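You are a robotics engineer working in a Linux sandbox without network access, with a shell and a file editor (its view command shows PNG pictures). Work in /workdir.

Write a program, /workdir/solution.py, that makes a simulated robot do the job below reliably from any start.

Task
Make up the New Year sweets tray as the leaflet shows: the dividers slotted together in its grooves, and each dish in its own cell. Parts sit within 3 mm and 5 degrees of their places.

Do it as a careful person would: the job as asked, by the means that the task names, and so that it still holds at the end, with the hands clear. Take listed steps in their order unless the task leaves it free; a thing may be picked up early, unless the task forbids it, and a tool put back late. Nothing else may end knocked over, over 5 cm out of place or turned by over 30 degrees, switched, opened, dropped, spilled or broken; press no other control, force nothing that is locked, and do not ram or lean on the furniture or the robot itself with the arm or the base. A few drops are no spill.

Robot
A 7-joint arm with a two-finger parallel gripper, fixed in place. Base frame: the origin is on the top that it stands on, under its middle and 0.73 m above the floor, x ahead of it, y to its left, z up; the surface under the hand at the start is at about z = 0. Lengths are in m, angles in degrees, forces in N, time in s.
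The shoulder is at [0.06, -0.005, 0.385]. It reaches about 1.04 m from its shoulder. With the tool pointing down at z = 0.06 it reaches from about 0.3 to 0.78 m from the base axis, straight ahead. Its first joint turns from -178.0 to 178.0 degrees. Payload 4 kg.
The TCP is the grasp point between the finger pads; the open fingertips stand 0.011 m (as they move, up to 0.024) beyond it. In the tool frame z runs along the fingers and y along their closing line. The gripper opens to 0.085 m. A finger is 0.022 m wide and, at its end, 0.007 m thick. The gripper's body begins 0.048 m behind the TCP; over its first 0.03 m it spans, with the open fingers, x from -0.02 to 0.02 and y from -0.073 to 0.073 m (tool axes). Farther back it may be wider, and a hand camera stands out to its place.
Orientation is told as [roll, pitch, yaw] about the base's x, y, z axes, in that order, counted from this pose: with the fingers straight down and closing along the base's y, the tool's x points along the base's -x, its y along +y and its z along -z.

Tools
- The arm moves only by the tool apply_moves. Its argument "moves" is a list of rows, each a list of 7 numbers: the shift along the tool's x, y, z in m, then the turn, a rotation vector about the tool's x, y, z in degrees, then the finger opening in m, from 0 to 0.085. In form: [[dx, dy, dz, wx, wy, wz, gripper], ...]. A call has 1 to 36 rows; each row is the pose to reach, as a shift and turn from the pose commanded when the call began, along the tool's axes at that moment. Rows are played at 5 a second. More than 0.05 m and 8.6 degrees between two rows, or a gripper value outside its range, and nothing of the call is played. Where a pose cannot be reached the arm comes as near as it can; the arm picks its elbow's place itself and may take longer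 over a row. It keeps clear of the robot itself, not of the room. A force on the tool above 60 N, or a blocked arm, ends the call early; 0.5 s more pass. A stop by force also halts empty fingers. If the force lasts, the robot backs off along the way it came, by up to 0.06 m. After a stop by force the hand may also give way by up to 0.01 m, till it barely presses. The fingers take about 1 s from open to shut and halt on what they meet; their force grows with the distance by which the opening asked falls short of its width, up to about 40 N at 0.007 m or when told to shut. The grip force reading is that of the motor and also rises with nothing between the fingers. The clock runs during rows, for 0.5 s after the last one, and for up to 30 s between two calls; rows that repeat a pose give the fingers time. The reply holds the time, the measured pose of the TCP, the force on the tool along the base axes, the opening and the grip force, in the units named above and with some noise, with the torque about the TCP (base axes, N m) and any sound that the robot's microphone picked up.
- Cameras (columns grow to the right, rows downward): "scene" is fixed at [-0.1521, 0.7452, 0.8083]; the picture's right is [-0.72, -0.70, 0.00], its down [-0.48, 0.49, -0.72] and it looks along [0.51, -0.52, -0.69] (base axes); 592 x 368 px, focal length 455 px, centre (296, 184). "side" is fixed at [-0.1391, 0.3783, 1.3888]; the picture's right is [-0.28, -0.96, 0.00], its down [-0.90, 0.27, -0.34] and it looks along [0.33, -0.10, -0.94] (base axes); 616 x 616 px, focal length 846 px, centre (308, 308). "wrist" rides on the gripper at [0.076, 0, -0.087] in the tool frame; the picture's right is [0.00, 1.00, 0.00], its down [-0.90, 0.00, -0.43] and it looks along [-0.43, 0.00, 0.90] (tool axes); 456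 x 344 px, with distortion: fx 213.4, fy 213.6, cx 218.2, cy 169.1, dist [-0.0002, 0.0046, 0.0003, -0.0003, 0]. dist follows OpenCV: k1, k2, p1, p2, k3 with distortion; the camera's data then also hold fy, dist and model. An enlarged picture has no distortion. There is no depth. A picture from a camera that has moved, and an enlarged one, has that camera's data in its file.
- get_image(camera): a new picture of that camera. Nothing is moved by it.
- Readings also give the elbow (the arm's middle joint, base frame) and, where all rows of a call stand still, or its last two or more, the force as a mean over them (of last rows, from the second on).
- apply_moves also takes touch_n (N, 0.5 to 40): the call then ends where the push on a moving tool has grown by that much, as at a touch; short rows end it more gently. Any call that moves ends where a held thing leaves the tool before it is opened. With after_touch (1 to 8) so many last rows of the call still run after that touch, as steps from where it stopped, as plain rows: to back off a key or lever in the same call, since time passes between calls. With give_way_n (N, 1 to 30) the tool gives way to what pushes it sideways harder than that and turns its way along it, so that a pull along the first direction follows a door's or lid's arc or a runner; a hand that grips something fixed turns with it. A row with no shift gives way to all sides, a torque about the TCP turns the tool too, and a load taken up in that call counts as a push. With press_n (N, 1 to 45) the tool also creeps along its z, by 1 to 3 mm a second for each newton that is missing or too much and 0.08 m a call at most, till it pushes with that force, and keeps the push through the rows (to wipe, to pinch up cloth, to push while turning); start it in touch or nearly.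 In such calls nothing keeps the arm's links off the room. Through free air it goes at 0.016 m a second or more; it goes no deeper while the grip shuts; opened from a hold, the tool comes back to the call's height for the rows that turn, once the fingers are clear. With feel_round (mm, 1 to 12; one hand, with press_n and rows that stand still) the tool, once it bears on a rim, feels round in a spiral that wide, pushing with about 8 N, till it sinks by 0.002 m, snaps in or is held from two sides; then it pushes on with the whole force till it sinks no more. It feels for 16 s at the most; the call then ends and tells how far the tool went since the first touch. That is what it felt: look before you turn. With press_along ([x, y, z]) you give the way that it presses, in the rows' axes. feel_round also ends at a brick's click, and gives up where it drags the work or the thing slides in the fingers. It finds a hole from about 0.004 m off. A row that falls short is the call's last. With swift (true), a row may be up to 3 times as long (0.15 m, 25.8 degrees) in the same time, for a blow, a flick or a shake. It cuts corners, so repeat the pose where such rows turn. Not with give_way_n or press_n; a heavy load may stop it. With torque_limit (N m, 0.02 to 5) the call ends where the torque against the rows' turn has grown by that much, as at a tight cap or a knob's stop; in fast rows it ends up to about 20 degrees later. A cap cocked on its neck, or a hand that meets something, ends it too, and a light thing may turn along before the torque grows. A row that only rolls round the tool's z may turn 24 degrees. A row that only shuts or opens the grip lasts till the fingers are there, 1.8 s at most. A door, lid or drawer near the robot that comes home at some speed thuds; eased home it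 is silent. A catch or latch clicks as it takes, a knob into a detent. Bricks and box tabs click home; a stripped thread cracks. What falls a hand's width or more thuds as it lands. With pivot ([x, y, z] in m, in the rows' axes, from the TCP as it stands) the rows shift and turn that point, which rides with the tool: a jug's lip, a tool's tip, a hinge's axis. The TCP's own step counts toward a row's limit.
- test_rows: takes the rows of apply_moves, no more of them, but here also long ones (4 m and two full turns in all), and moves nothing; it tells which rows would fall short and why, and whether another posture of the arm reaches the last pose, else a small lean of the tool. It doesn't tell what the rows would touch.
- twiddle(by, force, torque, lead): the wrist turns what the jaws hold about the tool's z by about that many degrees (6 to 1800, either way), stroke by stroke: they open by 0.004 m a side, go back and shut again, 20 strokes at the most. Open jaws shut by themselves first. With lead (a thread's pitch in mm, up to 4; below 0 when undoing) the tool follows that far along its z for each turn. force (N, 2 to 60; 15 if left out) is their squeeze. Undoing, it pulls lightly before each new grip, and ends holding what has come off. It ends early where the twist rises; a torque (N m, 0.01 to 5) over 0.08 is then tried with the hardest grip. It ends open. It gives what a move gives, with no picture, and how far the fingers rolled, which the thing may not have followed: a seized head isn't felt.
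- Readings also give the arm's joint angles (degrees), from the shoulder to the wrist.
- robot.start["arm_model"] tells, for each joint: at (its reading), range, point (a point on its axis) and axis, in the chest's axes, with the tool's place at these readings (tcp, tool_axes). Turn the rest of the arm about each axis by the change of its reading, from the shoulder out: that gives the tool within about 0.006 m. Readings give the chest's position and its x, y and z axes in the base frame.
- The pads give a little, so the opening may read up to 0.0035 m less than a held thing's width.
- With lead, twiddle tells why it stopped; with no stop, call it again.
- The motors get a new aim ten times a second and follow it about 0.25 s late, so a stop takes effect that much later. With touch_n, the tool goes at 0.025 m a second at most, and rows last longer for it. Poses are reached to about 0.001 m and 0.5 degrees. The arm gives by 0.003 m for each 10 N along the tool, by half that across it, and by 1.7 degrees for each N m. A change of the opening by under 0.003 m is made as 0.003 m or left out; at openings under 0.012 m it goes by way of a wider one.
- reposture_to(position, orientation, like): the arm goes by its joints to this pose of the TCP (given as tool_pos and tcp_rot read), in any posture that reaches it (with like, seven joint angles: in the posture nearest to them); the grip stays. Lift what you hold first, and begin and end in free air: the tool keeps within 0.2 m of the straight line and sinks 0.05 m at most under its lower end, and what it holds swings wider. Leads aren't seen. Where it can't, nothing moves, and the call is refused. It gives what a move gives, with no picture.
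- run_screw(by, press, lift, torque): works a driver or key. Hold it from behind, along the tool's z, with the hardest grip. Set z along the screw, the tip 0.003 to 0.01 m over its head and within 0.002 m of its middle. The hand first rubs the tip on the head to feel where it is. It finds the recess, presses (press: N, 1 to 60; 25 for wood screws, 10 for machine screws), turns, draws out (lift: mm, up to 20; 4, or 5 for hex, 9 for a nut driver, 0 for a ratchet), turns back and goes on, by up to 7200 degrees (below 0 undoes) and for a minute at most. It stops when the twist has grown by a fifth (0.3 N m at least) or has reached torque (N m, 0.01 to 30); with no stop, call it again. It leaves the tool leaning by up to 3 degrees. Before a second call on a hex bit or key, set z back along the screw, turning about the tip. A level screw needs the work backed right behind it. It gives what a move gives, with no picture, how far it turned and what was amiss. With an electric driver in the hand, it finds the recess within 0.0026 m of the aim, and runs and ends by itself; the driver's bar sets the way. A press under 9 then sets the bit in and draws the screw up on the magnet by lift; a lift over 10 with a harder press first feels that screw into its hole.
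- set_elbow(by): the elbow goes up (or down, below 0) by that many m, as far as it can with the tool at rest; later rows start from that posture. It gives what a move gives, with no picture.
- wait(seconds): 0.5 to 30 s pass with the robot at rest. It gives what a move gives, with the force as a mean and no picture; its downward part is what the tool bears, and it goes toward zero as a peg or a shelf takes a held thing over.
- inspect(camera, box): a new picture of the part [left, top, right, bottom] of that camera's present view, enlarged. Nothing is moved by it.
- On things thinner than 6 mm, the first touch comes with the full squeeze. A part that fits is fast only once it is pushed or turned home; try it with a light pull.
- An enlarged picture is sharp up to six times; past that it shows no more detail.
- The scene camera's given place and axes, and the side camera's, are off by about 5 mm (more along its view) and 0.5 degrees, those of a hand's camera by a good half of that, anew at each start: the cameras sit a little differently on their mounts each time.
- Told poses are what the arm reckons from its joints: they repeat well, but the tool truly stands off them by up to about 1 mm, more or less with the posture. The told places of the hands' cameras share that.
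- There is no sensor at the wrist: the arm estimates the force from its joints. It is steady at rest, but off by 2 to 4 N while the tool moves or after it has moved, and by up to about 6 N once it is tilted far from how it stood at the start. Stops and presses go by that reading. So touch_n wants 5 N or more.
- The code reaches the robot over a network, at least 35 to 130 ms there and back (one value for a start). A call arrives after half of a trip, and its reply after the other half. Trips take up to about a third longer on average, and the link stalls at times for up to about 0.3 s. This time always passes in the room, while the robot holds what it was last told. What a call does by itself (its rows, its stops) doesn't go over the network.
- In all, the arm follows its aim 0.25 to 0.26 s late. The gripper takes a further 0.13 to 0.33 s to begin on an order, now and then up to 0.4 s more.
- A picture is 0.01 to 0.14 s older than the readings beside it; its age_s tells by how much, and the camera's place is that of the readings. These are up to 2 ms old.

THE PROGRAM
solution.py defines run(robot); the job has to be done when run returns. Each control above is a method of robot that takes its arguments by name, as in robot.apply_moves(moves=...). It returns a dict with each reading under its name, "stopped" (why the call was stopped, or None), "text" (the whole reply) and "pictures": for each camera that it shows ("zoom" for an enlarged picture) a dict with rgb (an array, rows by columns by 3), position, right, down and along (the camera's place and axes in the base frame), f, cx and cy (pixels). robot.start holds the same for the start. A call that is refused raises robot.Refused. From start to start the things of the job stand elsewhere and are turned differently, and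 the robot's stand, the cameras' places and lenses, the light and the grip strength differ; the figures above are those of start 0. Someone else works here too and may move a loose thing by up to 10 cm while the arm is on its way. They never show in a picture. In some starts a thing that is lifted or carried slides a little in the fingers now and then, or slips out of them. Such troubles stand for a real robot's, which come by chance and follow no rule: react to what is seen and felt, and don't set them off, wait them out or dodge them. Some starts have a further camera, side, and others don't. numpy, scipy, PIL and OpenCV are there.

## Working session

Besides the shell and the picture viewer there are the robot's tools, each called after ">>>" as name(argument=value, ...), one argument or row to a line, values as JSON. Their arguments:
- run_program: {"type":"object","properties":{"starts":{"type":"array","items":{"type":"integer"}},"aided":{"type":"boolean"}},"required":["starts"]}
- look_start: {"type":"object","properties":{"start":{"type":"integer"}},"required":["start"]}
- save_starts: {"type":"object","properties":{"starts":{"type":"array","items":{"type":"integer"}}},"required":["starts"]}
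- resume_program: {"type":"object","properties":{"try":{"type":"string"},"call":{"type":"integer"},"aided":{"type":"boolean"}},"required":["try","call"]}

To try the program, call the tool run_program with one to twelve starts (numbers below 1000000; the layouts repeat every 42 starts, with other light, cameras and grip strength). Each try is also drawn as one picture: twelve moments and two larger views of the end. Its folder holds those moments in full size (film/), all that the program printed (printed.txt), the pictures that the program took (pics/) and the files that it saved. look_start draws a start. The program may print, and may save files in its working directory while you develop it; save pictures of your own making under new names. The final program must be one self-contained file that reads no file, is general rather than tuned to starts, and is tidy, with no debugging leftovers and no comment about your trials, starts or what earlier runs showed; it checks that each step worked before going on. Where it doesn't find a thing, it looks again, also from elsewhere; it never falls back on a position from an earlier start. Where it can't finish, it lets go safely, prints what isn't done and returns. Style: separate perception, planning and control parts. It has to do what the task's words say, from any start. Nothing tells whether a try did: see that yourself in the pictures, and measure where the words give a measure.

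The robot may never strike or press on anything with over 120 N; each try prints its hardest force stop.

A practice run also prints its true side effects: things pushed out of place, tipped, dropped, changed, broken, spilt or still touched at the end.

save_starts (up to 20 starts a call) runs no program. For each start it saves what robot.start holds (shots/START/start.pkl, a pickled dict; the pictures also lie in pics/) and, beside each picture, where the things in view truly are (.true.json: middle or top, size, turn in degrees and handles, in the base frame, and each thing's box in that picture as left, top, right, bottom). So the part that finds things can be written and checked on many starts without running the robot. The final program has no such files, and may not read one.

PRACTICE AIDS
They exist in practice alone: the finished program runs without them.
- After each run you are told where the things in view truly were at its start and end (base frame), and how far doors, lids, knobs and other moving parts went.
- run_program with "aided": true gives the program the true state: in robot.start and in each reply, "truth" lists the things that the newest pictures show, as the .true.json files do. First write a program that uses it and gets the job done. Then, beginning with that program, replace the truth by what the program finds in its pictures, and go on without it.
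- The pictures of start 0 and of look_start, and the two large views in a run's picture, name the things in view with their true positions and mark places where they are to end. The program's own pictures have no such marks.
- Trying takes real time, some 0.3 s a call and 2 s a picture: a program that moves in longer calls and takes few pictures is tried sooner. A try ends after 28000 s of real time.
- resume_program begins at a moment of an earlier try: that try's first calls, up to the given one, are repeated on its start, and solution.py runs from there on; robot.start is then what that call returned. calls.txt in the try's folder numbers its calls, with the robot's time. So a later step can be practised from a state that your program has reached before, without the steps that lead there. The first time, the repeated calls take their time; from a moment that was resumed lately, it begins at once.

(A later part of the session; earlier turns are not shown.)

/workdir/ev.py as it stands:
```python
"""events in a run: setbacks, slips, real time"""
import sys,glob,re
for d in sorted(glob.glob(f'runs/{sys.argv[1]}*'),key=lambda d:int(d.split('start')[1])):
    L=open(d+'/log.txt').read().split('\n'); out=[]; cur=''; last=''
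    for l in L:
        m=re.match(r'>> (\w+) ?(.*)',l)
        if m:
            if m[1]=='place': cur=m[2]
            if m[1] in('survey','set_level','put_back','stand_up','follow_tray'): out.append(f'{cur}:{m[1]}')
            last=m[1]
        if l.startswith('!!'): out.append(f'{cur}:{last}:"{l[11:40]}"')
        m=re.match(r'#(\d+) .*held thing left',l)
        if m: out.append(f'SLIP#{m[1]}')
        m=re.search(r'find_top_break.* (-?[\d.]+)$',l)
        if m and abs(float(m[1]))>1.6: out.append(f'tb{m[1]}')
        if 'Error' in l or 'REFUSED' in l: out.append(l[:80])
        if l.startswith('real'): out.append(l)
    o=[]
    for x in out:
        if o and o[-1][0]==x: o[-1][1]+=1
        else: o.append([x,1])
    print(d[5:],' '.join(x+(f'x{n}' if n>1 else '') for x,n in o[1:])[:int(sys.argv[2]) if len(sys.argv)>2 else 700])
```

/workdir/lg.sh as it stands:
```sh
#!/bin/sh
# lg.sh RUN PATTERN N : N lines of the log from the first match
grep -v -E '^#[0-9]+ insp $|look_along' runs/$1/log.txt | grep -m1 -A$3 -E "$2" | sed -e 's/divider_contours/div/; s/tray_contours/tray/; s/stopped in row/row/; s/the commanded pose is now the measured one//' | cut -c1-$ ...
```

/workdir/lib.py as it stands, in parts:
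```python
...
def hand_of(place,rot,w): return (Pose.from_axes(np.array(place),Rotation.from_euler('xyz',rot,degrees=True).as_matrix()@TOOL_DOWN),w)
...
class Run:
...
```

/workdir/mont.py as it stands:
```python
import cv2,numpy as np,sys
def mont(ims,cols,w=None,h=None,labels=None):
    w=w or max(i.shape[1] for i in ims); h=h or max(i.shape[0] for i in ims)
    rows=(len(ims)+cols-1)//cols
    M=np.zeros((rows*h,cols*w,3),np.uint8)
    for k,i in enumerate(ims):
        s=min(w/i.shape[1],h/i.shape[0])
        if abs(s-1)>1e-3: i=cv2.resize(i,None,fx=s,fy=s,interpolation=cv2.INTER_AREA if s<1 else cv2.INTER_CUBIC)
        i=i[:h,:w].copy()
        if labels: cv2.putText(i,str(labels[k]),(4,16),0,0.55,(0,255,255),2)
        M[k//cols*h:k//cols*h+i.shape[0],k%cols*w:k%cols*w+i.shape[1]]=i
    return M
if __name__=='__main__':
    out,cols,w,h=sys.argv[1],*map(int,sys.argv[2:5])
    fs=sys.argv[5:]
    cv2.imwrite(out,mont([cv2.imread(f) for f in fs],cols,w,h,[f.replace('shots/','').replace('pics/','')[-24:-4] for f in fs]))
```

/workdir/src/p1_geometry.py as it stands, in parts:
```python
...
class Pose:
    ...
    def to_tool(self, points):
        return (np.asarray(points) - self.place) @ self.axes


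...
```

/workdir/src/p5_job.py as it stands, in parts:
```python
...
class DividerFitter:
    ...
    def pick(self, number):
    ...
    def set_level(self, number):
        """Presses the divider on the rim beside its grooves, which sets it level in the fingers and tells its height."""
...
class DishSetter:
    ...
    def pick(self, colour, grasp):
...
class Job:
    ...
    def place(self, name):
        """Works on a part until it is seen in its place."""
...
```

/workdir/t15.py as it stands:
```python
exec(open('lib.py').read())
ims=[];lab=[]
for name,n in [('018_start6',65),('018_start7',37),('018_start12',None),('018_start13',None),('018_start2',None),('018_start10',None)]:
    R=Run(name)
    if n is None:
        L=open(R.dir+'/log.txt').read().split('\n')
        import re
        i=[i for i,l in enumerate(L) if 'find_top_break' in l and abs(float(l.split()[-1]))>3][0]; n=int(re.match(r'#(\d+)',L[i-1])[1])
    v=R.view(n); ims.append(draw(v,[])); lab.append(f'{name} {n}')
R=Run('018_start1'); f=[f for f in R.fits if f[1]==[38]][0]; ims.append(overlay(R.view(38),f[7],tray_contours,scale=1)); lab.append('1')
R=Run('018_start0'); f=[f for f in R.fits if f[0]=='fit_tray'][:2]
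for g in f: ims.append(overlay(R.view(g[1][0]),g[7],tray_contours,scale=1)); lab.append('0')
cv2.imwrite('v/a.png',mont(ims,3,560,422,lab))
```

View /workdir/v/a.png

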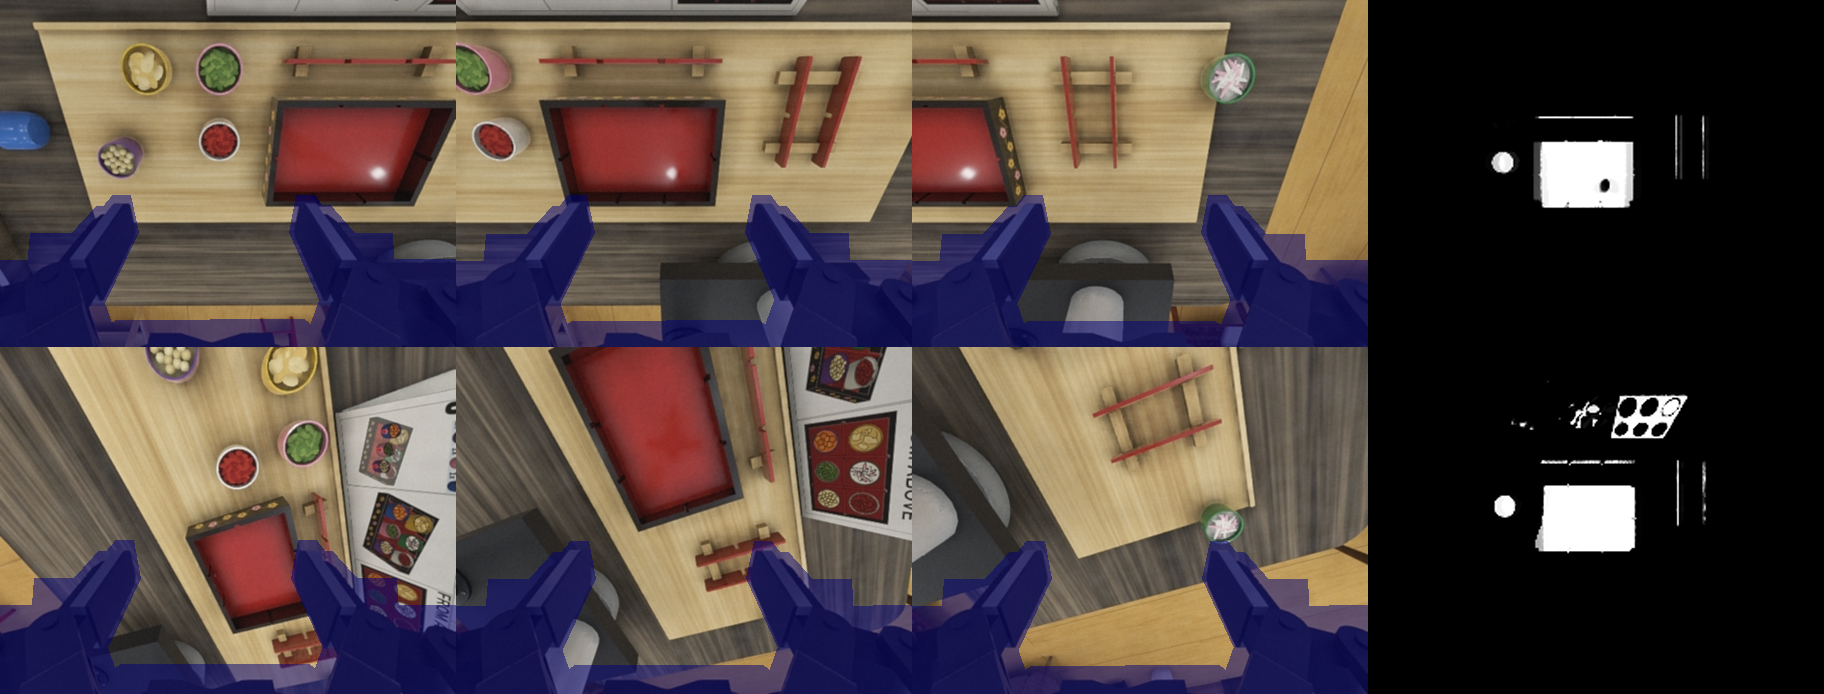

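```bash
cd /workdir && sed -i "s/if 'find_top_break' in l and abs/if 'find_top_break' in l and 'None' not in l and abs/" t15.py && python3 t15.py && echo ok
```

```text
ok
```

View /workdir/v/a.png

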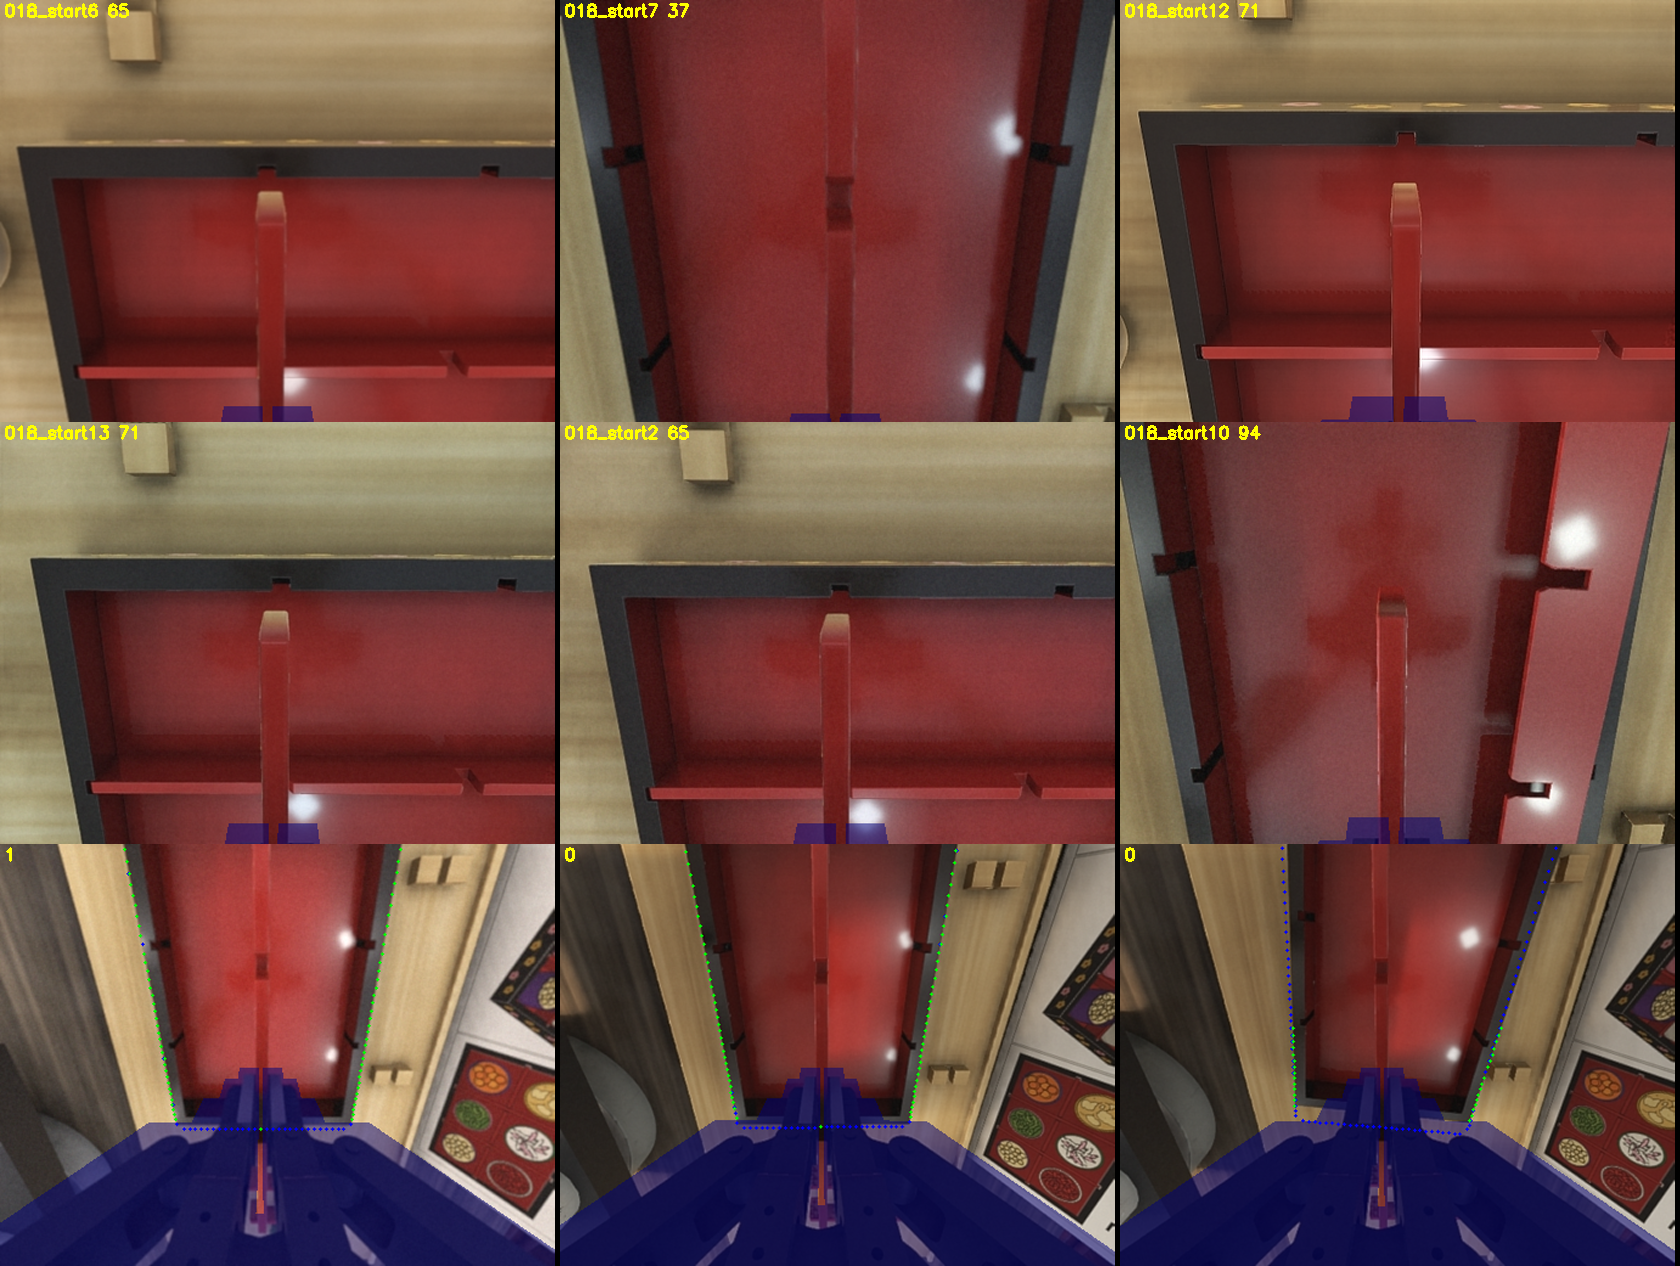

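```bash
cd /workdir && for s in 0 13; do echo == $s; grep -v -E '^#[0-9]+ insp $|look_along' runs/018_start$s/log.txt | grep -B4 -E 'lacqu\[' | sed 's/stopped in row/row/' | cut -c1-190 | tail -n +2 | head -16; done; echo == 10; ./lg.sh 018_start10 '^#5[0-9] .*TOUCH' 24 200; echo; ./lg.sh 018_start11 '^#205 ' 36 180
```

```text
== 0
!! SETBACK it didn't go into its grooves
>> recover
>> put_back
#85 t152 n7 [441.3 118.8 101.7] [0.0,-0.4,-90.0] F[0,0,0] w4.8/37  long[441,144,79]y-90t6 yello[399,599,27]y-174t18 green[356,-190,34]y-56 lacqu[328,153,33]y-97
== 13
>> set_level 1
#256 t442 n5 [330.4 294.2 119.3] [0.2,0.1,179.7] F[2,-3,1] w4.7/33  short[309,283,55]y1t11 short[315,294,103]y0t12
#257 t445 n15T [327.4 295.0 86.4] [0.1,0.0,-179.8] F[-2,-1,3] w4.7/33 row 13: TOUCH short[312,295,70]y0t12
#258 t447 n4 [332.5 294.0 115.5] [0.3,0.5,179.7] F[0,-1,0] w4.7/33  short[309,283,55]y0t11 short[317,294,100]y0t12 lacqu[314,245,33]y-90
--
>> insert 1
#426 t701 n2 [327.5 284.1 108.4] [-0.3,0.2,179.3] F[3,2,1] w5.1/32  short[314,282,54]y0t11 short[311,285,90]y-1t3
#427 t702 n4T [326.5 285.6 95.8] [-0.4,0.1,179.9] F[2,6,3] w4.7/32  short[314,282,54]y1t11 short[310,286,78]y0t3
   misfit 3.32
#428 t703 n2 [326.8 282.7 107.1] [0.0,0.1,179.9] F[1,2,-2] w4.7/33  long[314,243,43]y-91t2 short[314,279,62]y1t16 short[311,283,89]y0t3 lacqu[314,243,33]y-90
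#429 t705 n4T [327.0 283.3 95.8] [-0.2,0.1,-179.9] F[1,3,3] w4.7/32  long[314,242,39]y-91 short[314,279,56]y1t12 short[311,284,77]y0t3
   misfit 1.11
#430 t706 n2 [327.1 281.7 107.2] [-0.2,0.1,179.5] F[1,2,-1] w4.7/32  long[314,242,43]y-91t2 short[314,278,61]y1t15 short[311,282,89]y0t3 lacqu[314,243,33]y-91
#431 t707 n4T [326.7 283.2 94.3] [-0.3,0.1,179.7] F[0,1,2] w4.7/32  long[314,242,39]y-91 short[314,279,55]y0t11 short[310,283,76]y0t3
   misfit 0.63
#432 t708 n2 [326.3 282.1 107.6] [-0.1,0.1,179.5] F[0,-1,0] w4.7/32  short[314,279,55]y0t12 short[310,282,89]y0t3 lacqu[314,242,33]y-91
== 10

#205 t375 n3 [413.3 647.9 51.7] [1.0,4.8,-92.7] F[2,-1,2] w55.2/41  blue[414,645,28]y-85t21
#206 t377 n5 [413.6 647.6 101.4] [1.1,4.8,-92.7] F[3,1,-1] w44.1/0 row 5: the held thing left the tool;  blue[387,718,28]y-150t89
!! SETBACK it slipped out of the fingers
>> recover
#207 t378 n5 [412.4 644.7 136.9] [1.1,4.8,-92.7] F[3,-1,1] w47.3/0  blue[388,718,28]y-150t89
>> locate blue
#208 t382 n11 [408.2 633.8 190.9] [5.7,1.7,-44.9] F[3,0,0] w85.3/0  
#209 insp  
#210 insp  
#211 t388 n24 [408.4 634.1 191.1] [-5.8,1.6,167.1] F[4,2,0] w85.3/0  
#212 t390 n7 [408.6 634.0 190.9] [-5.8,-1.6,135.0] F[3,2,0] w85.3/0  
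#213 insp  
#214 insp  
   spot blue None
>> survey
#215 t396 n23 [313.6 615.0 262.1] [0.1,0.1,-110.1] F[4,0,0] w85.3/0  
#216 insp  
#217 t398 n9 [313.6 393.8 261.9] [-0.1,-0.1,-110.1] F[4,0,-1] w85.3/0  
#218 insp  
#219 t401 n11 [313.4 144.6 262.3] [-0.2,-0.1,-110.1] F[2,1,0] w85.3/0  
#220 insp  
#221 t404 n11 [312.9 -105.7 261.7] [-0.2,-0.1,-110.1] F[3,0,1] w85.3/0  
#222 insp  
   offset 0 1.61
   offset 1 1.81
   offset 2 1.92
   offset yellow 0.29
   offset green 0.74
   offset white 0.47
   offset pink 229.01
   offset purple 436.87
   spot_dividers []
   spot yellow [299.6 -380.0 43.2] y-94.55 t103.1@-164 err[-50.4 -499.0 -2.8] true y0 t0
   spot green [351.0 189.8 46.5] y-0.16 t11.8@82 err[1.0 -4.2 0.5] true y71 t0
   spot white None
   spot blue [388.7 717.5 28.0] y24.27 t90.0@114 err[0.7 -0.5 0.0] true y-150 t89
   spot pink [427.6 362.2 26.0] y1.75 t29.5@99 err[7.6 -11.8 -8.0] true y-77 t0
```

```bash
cd /workdir && grep -v -E '^#[0-9]+ insp $|look_along' runs/018_start11/log.txt | grep -m1 -B12 -A8 'way was blocked' | cut -c1-330; echo; grep -v -E '^#[0-9]+ insp $|look_along' runs/018_start10/log.txt | grep -m1 -B42 'held thing left' | grep -E '^#|SETB|break|tray'| sed 's/stopped in row/row/' | cut -c1-150; echo;  grep -v -E '^#[0-9]+ insp $|look_along' runs/018_start13/log.txt | grep -m1 -B9 'held thing left' | sed 's/stopped in row/row/' | cut -c1-200
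```

```text
>> set_down
#259 t484 n3 [209.1 404.0 91.1] [0.0,43.8,-150.0] F[4,0,2] w55.2/34  blue[216,408,73]y-145
#260 t487 n15T [209.1 404.4 52.2] [0.3,43.6,-149.9] F[4,0,4] w55.2/35  blue[216,409,34]y-145
>> let_go
#261 t489 n3 [209.1 404.5 50.1] [0.3,43.6,-149.9] F[3,0,0] w69.9/0  
#262 t491 n5 [188.0 392.0 75.2] [0.3,43.6,-149.9] F[5,2,-2] w69.9/0  
>> locate blue
#263 t495 n19 [216.0 408.6 148.3] [-0.1,-0.4,135.0] F[4,0,0] w85.3/0  
#264 insp  
#265 insp  
#266 t501 n24 [216.7 408.0 148.3] [0.1,0.1,-77.4] F[3,0,1] w85.3/0  
#267 t503 n7 [216.2 407.9 147.6] [-0.1,0.0,-49.5] F[5,1,0] w85.3/0  out of reach, approached as far as the arm can: row 5 (row 5: joint 7 at its end (1 is at the shoulder); short by 0.0 m and 5.0 degrees) 
!! SETBACK the way was blocked
>> recover
#268 t505 n5 [216.5 408.3 182.9] [-0.1,-0.1,-49.6] F[3,1,-2] w85.3/0  
>> locate blue
#269 t507 n4 [216.2 407.4 171.8] [-0.1,0.0,-48.2] F[3,2,0] w85.3/0  out of reach, approached as far as the arm can: row 2 (row 2: joint 6, 7 at its end (1 is at the shoulder); short by 0.023 m and 3.0 degrees) 
!! SETBACK the way was blocked
>> recover
#270 t508 n5 [216.7 407.4 207.1] [-0.1,0.0,-48.3] F[4,0,-1] w85.3/0  
>> locate blue

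   find_top_break -0.40
#38 t77 n5 [312.5 214.8 106.7] [-0.1,0.3,-90.3] F[0,-2,0] w4.8/34  long[313,241,85]y-90
#39 t78 n4T [312.9 215.1 93.4] [-0.1,0.3,-90.3] F[-1,-2,0] w4.8/34  long[313,241,72]y-90
#40 t79 n2 [312.6 215.0 106.0] [-0.1,0.3,-90.3] F[-1,-2,-2] w4.8/33  long[313,241,85]y-90
#41 t81 n4T [312.6 214.8 93.4] [-0.1,0.3,-90.3] F[-1,-2,0] w4.8/33  long[313,241,72]y-90
#42 t83 n13T [313.1 214.9 77.7] [-0.1,0.1,-90.3] F[-2,-2,2] w4.8/33 row 8: TOUCH long[313,241,54]y-90t8
#43 t85 n8 [300.1 213.9 120.2] [0.3,0.6,-90.3] F[0,-2,-1] w4.8/34  long[300,240,97]y-90t7
#44 t89 n16T [300.7 214.2 78.5] [0.3,0.4,-90.2] F[-1,-2,2] w4.8/34  long[301,240,55]y-90t8
!! SETBACK it didn't meet the rim
#45 t91 n7 [439.4 219.0 101.7] [0.0,0.4,-89.7] F[-2,-3,1] w4.8/34  long[439,245,78]y-90t8
#46 t94 n14T [439.3 219.2 53.0] [0.1,0.9,-89.9] F[0,-2,2] w4.8/34  long[439,245,33]y-90t1
#47 t96 n3 [439.3 219.2 51.9] [-0.1,0.3,-90.0] F[-1,0,-1] w12.9/0  long[440,245,31]y-90t1
#48 t97 n5 [438.5 219.1 87.9] [-0.1,0.3,-90.0] F[-1,-1,0] w12.9/0  long[440,245,31]y-90
#49 t100 n11 [438.4 244.9 248.1] [0.1,0.1,-45.1] F[-1,-1,-1] w84.9/0  
#50 insp  
#51 insp  
#52 t105 n24 [438.1 245.4 248.0] [0.1,-0.1,166.8] F[-1,-2,0] w84.9/0  
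#53 t107 n7 [438.9 245.0 247.9] [0.0,0.0,134.9] F[-1,-1,-2] w84.9/0  
#54 insp  
#55 insp  
#56 t113 n23 [438.2 219.0 86.2] [0.1,-0.2,-89.9] F[0,-1,0] w30.3/0  
#57 insp  
#58 t116 n8T [439.0 219.6 52.2] [0.2,-0.2,-90.0] F[1,-2,0] w30.3/0  
#59 t117 n3 [439.1 219.6 52.3] [0.2,-0.1,-90.0] F[1,-2,0] w4.8/33  long[439,245,31]y-90
#60 t119 n5 [438.9 219.0 102.1] [-0.2,0.2,-90.0] F[0,-1,-2] w4.8/34  long[439,245,81]y-90
#61 insp  
#62 t121 n7 [313.5 214.5 159.6] [0.2,-0.1,-90.0] F[1,-2,-1] w0.0/29 row 6: the held thing left the tool; the commanded pose is now the measured one lo

   misfit 0.89
#211 t366 n2 [324.4 282.9 104.1] [-0.1,0.3,179.5] F[1,-1,1] w4.7/32  short[309,283,86]y0t7 short[370,-35,31]y0
#212 t367 n4T [324.9 282.3 90.9] [0.0,0.2,-180.0] F[0,-1,1] w4.7/33  short[309,282,73]y0t7
   misfit 0.54
#213 t368 n2 [325.1 282.6 103.6] [-0.1,0.2,-180.0] F[2,0,1] w4.7/33  short[309,283,86]y0t7 short[370,-35,31]y0
#214 t369 n4T [324.8 282.8 90.9] [-0.1,0.2,-180.0] F[0,0,1] w4.7/33  short[309,283,73]y0t7
   misfit 0.43
#215 t371 n13T [324.8 283.0 77.7] [-0.1,-0.2,-180.0] F[1,-1,2] w4.7/32 row 7: TOUCH short[309,283,60]y0t7 short[370,-35,31]y0
>> set_level 1
#216 t373 n8 [324.7 282.1 115.7] [-0.1,-0.1,-180.0] F[0,-1,2] w0.0/28 row 5: the held thing left the tool; the commanded pose is now the measured one short[308,283,55]y1t11
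```

```bash
cd /workdir && grep -v -E '^#[0-9]+ insp $|look_along' runs/018_start0/log.txt | sed -n '/>> take 0/,/>> put_back/p' | sed '/>> put_back/q' | grep -E 'TOUCH|break|fit_tray|lacq|n[5-9] ' | sed 's/stopped in row/row/' | cut -c1-130
```

```text
#34 t78 n5 [440.5 119.1 102.1] [0.1,-0.1,-90.0] F[0,1,-1] w4.8/38  long[440,145,81]y-90
#36 t80 n7 [314.7 119.0 160.3] [0.1,0.0,-90.0] F[0,1,1] w4.8/37  long[314,145,140]y-90
   fit fit_tray tray_contours share 0.99 d[-0.2 -3.4 0.0] [314.3 141.4 33.0] y0.20 t0.0@0 err[1.3 -3.6 0.0] true y-90 t0
   find_top_break 0.30
#39 t82 n5 [314.2 116.9 105.9] [0.0,-0.1,-90.0] F[0,0,0] w4.8/37  long[314,142,85]y-90
#41 t84 n13T [314.5 116.5 88.9] [0.3,-0.6,-90.0] F[0,-1,1] w4.8/38 row 4: TOUCH long[314,142,68]y-90t1
#42 t87 n7 [326.7 116.8 120.1] [0.1,-0.1,-90.0] F[-1,1,0] w4.8/37  long[326,142,99]y-90
#43 t90 n16T [326.5 116.5 88.8] [0.1,-0.2,-90.0] F[0,1,2] w4.8/38 row 14: TOUCH long[326,142,68]y-90t1 green[356,-190,34]y-55
   find_top_break -0.50
#50 t98 n13T [315.1 116.3 81.6] [0.0,-0.6,-90.1] F[-1,0,0] w4.8/37 row 6: TOUCH long[314,141,59]y-90t6
#51 t100 n7 [326.2 116.0 118.9] [0.2,0.1,-89.6] F[0,0,0] w4.8/38  long[325,141,96]y-90t5
#52 t104 n16T [326.2 115.9 78.9] [0.2,-0.4,-89.5] F[0,1,2] w4.8/37 row 16: TOUCH long[326,141,56]y-90t7
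#53 t106 n5 [326.5 115.8 114.3] [0.0,0.1,-90.1] F[0,0,0] w4.8/38  long[326,141,91]y-90t7
   find_top_break -4.90
#61 t115 n13T [314.4 111.5 77.5] [0.3,-0.7,-89.8] F[0,0,2] w4.8/37 row 4: TOUCH long[314,136,55]y-90t8
#62 t117 n7 [327.3 110.7 108.8] [0.1,-0.4,-89.9] F[-1,2,-1] w4.8/37  long[327,136,86]y-90t8
#63 t120 n15T [325.8 111.5 78.0] [0.0,-0.5,-89.9] F[0,0,2] w4.8/37 row 13: TOUCH long[325,137,55]y-90t8
   find_top_break -0.20
#72 t131 n13T [314.3 111.3 77.6] [0.1,-0.4,-89.9] F[0,0,-1] w4.8/37 row 4: TOUCH long[314,136,54]y-90t8
#73 t133 n7 [326.6 110.8 107.6] [-0.1,-0.7,-89.9] F[-1,-1,1] w4.8/37  long[326,136,85]y-90t8
#74 t136 n15T [327.0 110.7 77.9] [-0.1,-0.6,-89.9] F[-1,1,2] w4.8/37 row 13: TOUCH long[326,136,55]y-90t8
   find_top_break -0.50
#81 t144 n13T [314.5 110.7 77.2] [-0.3,-0.3,-89.8] F[-1,2,1] w4.8/37 row 4: TOUCH long[314,136,55]y-90t8
#82 t146 n7 [326.7 111.2 108.6] [0.1,-0.7,-89.9] F[-1,1,0] w4.8/38  long[326,136,85]y-90t8
#83 t149 n16T [326.6 110.7 77.7] [0.1,-0.6,-89.9] F[0,0,0] w4.8/38 row 13: TOUCH long[326,136,55]y-90t8
```

```bash
cd /workdir
cat > t16.py <<'EOF'
exec(open('lib.py').read())
import os
for d in sorted(glob.glob('runs/%s*'%sys.argv[1])):
    R=Run(os.path.basename(d)); prev=None
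    for n,(name,k,o) in enumerate(R.calls):
        if name!='apply_moves' or 'truth' not in o: continue
        w=o['grip_width']; P=hand_of(o['tool_pos'],o['tcp_rot'],w)[0]
        held=o['gripper_force']>10 and w>.003
        T=[t for t in o['truth'] if ('divider' if w<.02 else 'dish') in t['name']]
        if not held or not T: prev=None; continue
        t=min(T,key=lambda t:np.linalg.norm(t['centre']-P.place)); rel=P.to_tool(t['centre'])*1e3
        if np.linalg.norm(rel)>60: continue
        if prev is not None and not o['stopped'] and np.linalg.norm(rel-prev[0])>1.9 and not prev[2]: print(d[5:],n,t['name'][:6],'rel',prev[0].round(1),'->',rel.round(1),'tilt',prev[1],t['tilt'],'z%.0f'%(P.place[2]*1e3),'T' if 'touch_n' in k else '')
        prev=(rel,t['tilt'],o['stopped'])
EOF
python3 t16.py 01[78] | head -60
```

```text
018_start0 86 long d rel [25.4 -0.3 22.5] -> [25.7 -0.3 20.1] tilt 6 1 z52 T
018_start1 50 long d rel [23.7 -1.  22.9] -> [23.9 -0.2 20.6] tilt 7 1 z52 T
018_start1 81 long d rel [24.  -0.1 22.8] -> [24.5 -0.2 20.2] tilt 8 1 z52 T
018_start1 108 long d rel [24.1 -0.4 22.3] -> [24.  -0.3 20. ] tilt 7 1 z52 T
018_start1 135 long d rel [23.8 -0.4 23.6] -> [24.1 -0.3 20.5] tilt 8 1 z52 T
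018_start1 160 long d rel [24.4 -0.2 23.3] -> [24.1 -0.3 20. ] tilt 8 1 z52 T
018_start1 185 long d rel [23.7 -0.9 22.6] -> [24.3 -0.5 20.1] tilt 8 1 z52 T
018_start1 210 long d rel [24.4 -0.2 22.4] -> [24.7 -0.1 19.4] tilt 9 1 z52 T
018_start1 235 long d rel [23.6  0.  22.7] -> [23.6 -0.7 20.1] tilt 8 1 z52 T
018_start10 46 long d rel [25.8 -0.3 23.9] -> [25.5 -0.3 20.4] tilt 8 1 z53 T
018_start10 174 short  rel [-16.6  -0.3  22.2] -> [-16.6  -0.4  19.8] tilt 8 1 z52 T
018_start13 249 short  rel [-16.4   0.4  21.2] -> [-15.9  -0.   17.9] tilt 0 8 z107 
018_start13 309 short  rel [-16.4  -0.1  21.8] -> [-15.7  -0.7  17.1] tilt 4 8 z106 
018_start13 347 short  rel [-15.7  -0.4  20.5] -> [-16.1  -0.2  18.3] tilt 1 8 z107 
018_start7 75 long d rel [23.7 -0.3 16.6] -> [24.5  0.4 18.4] tilt 7 3 z55 T
```

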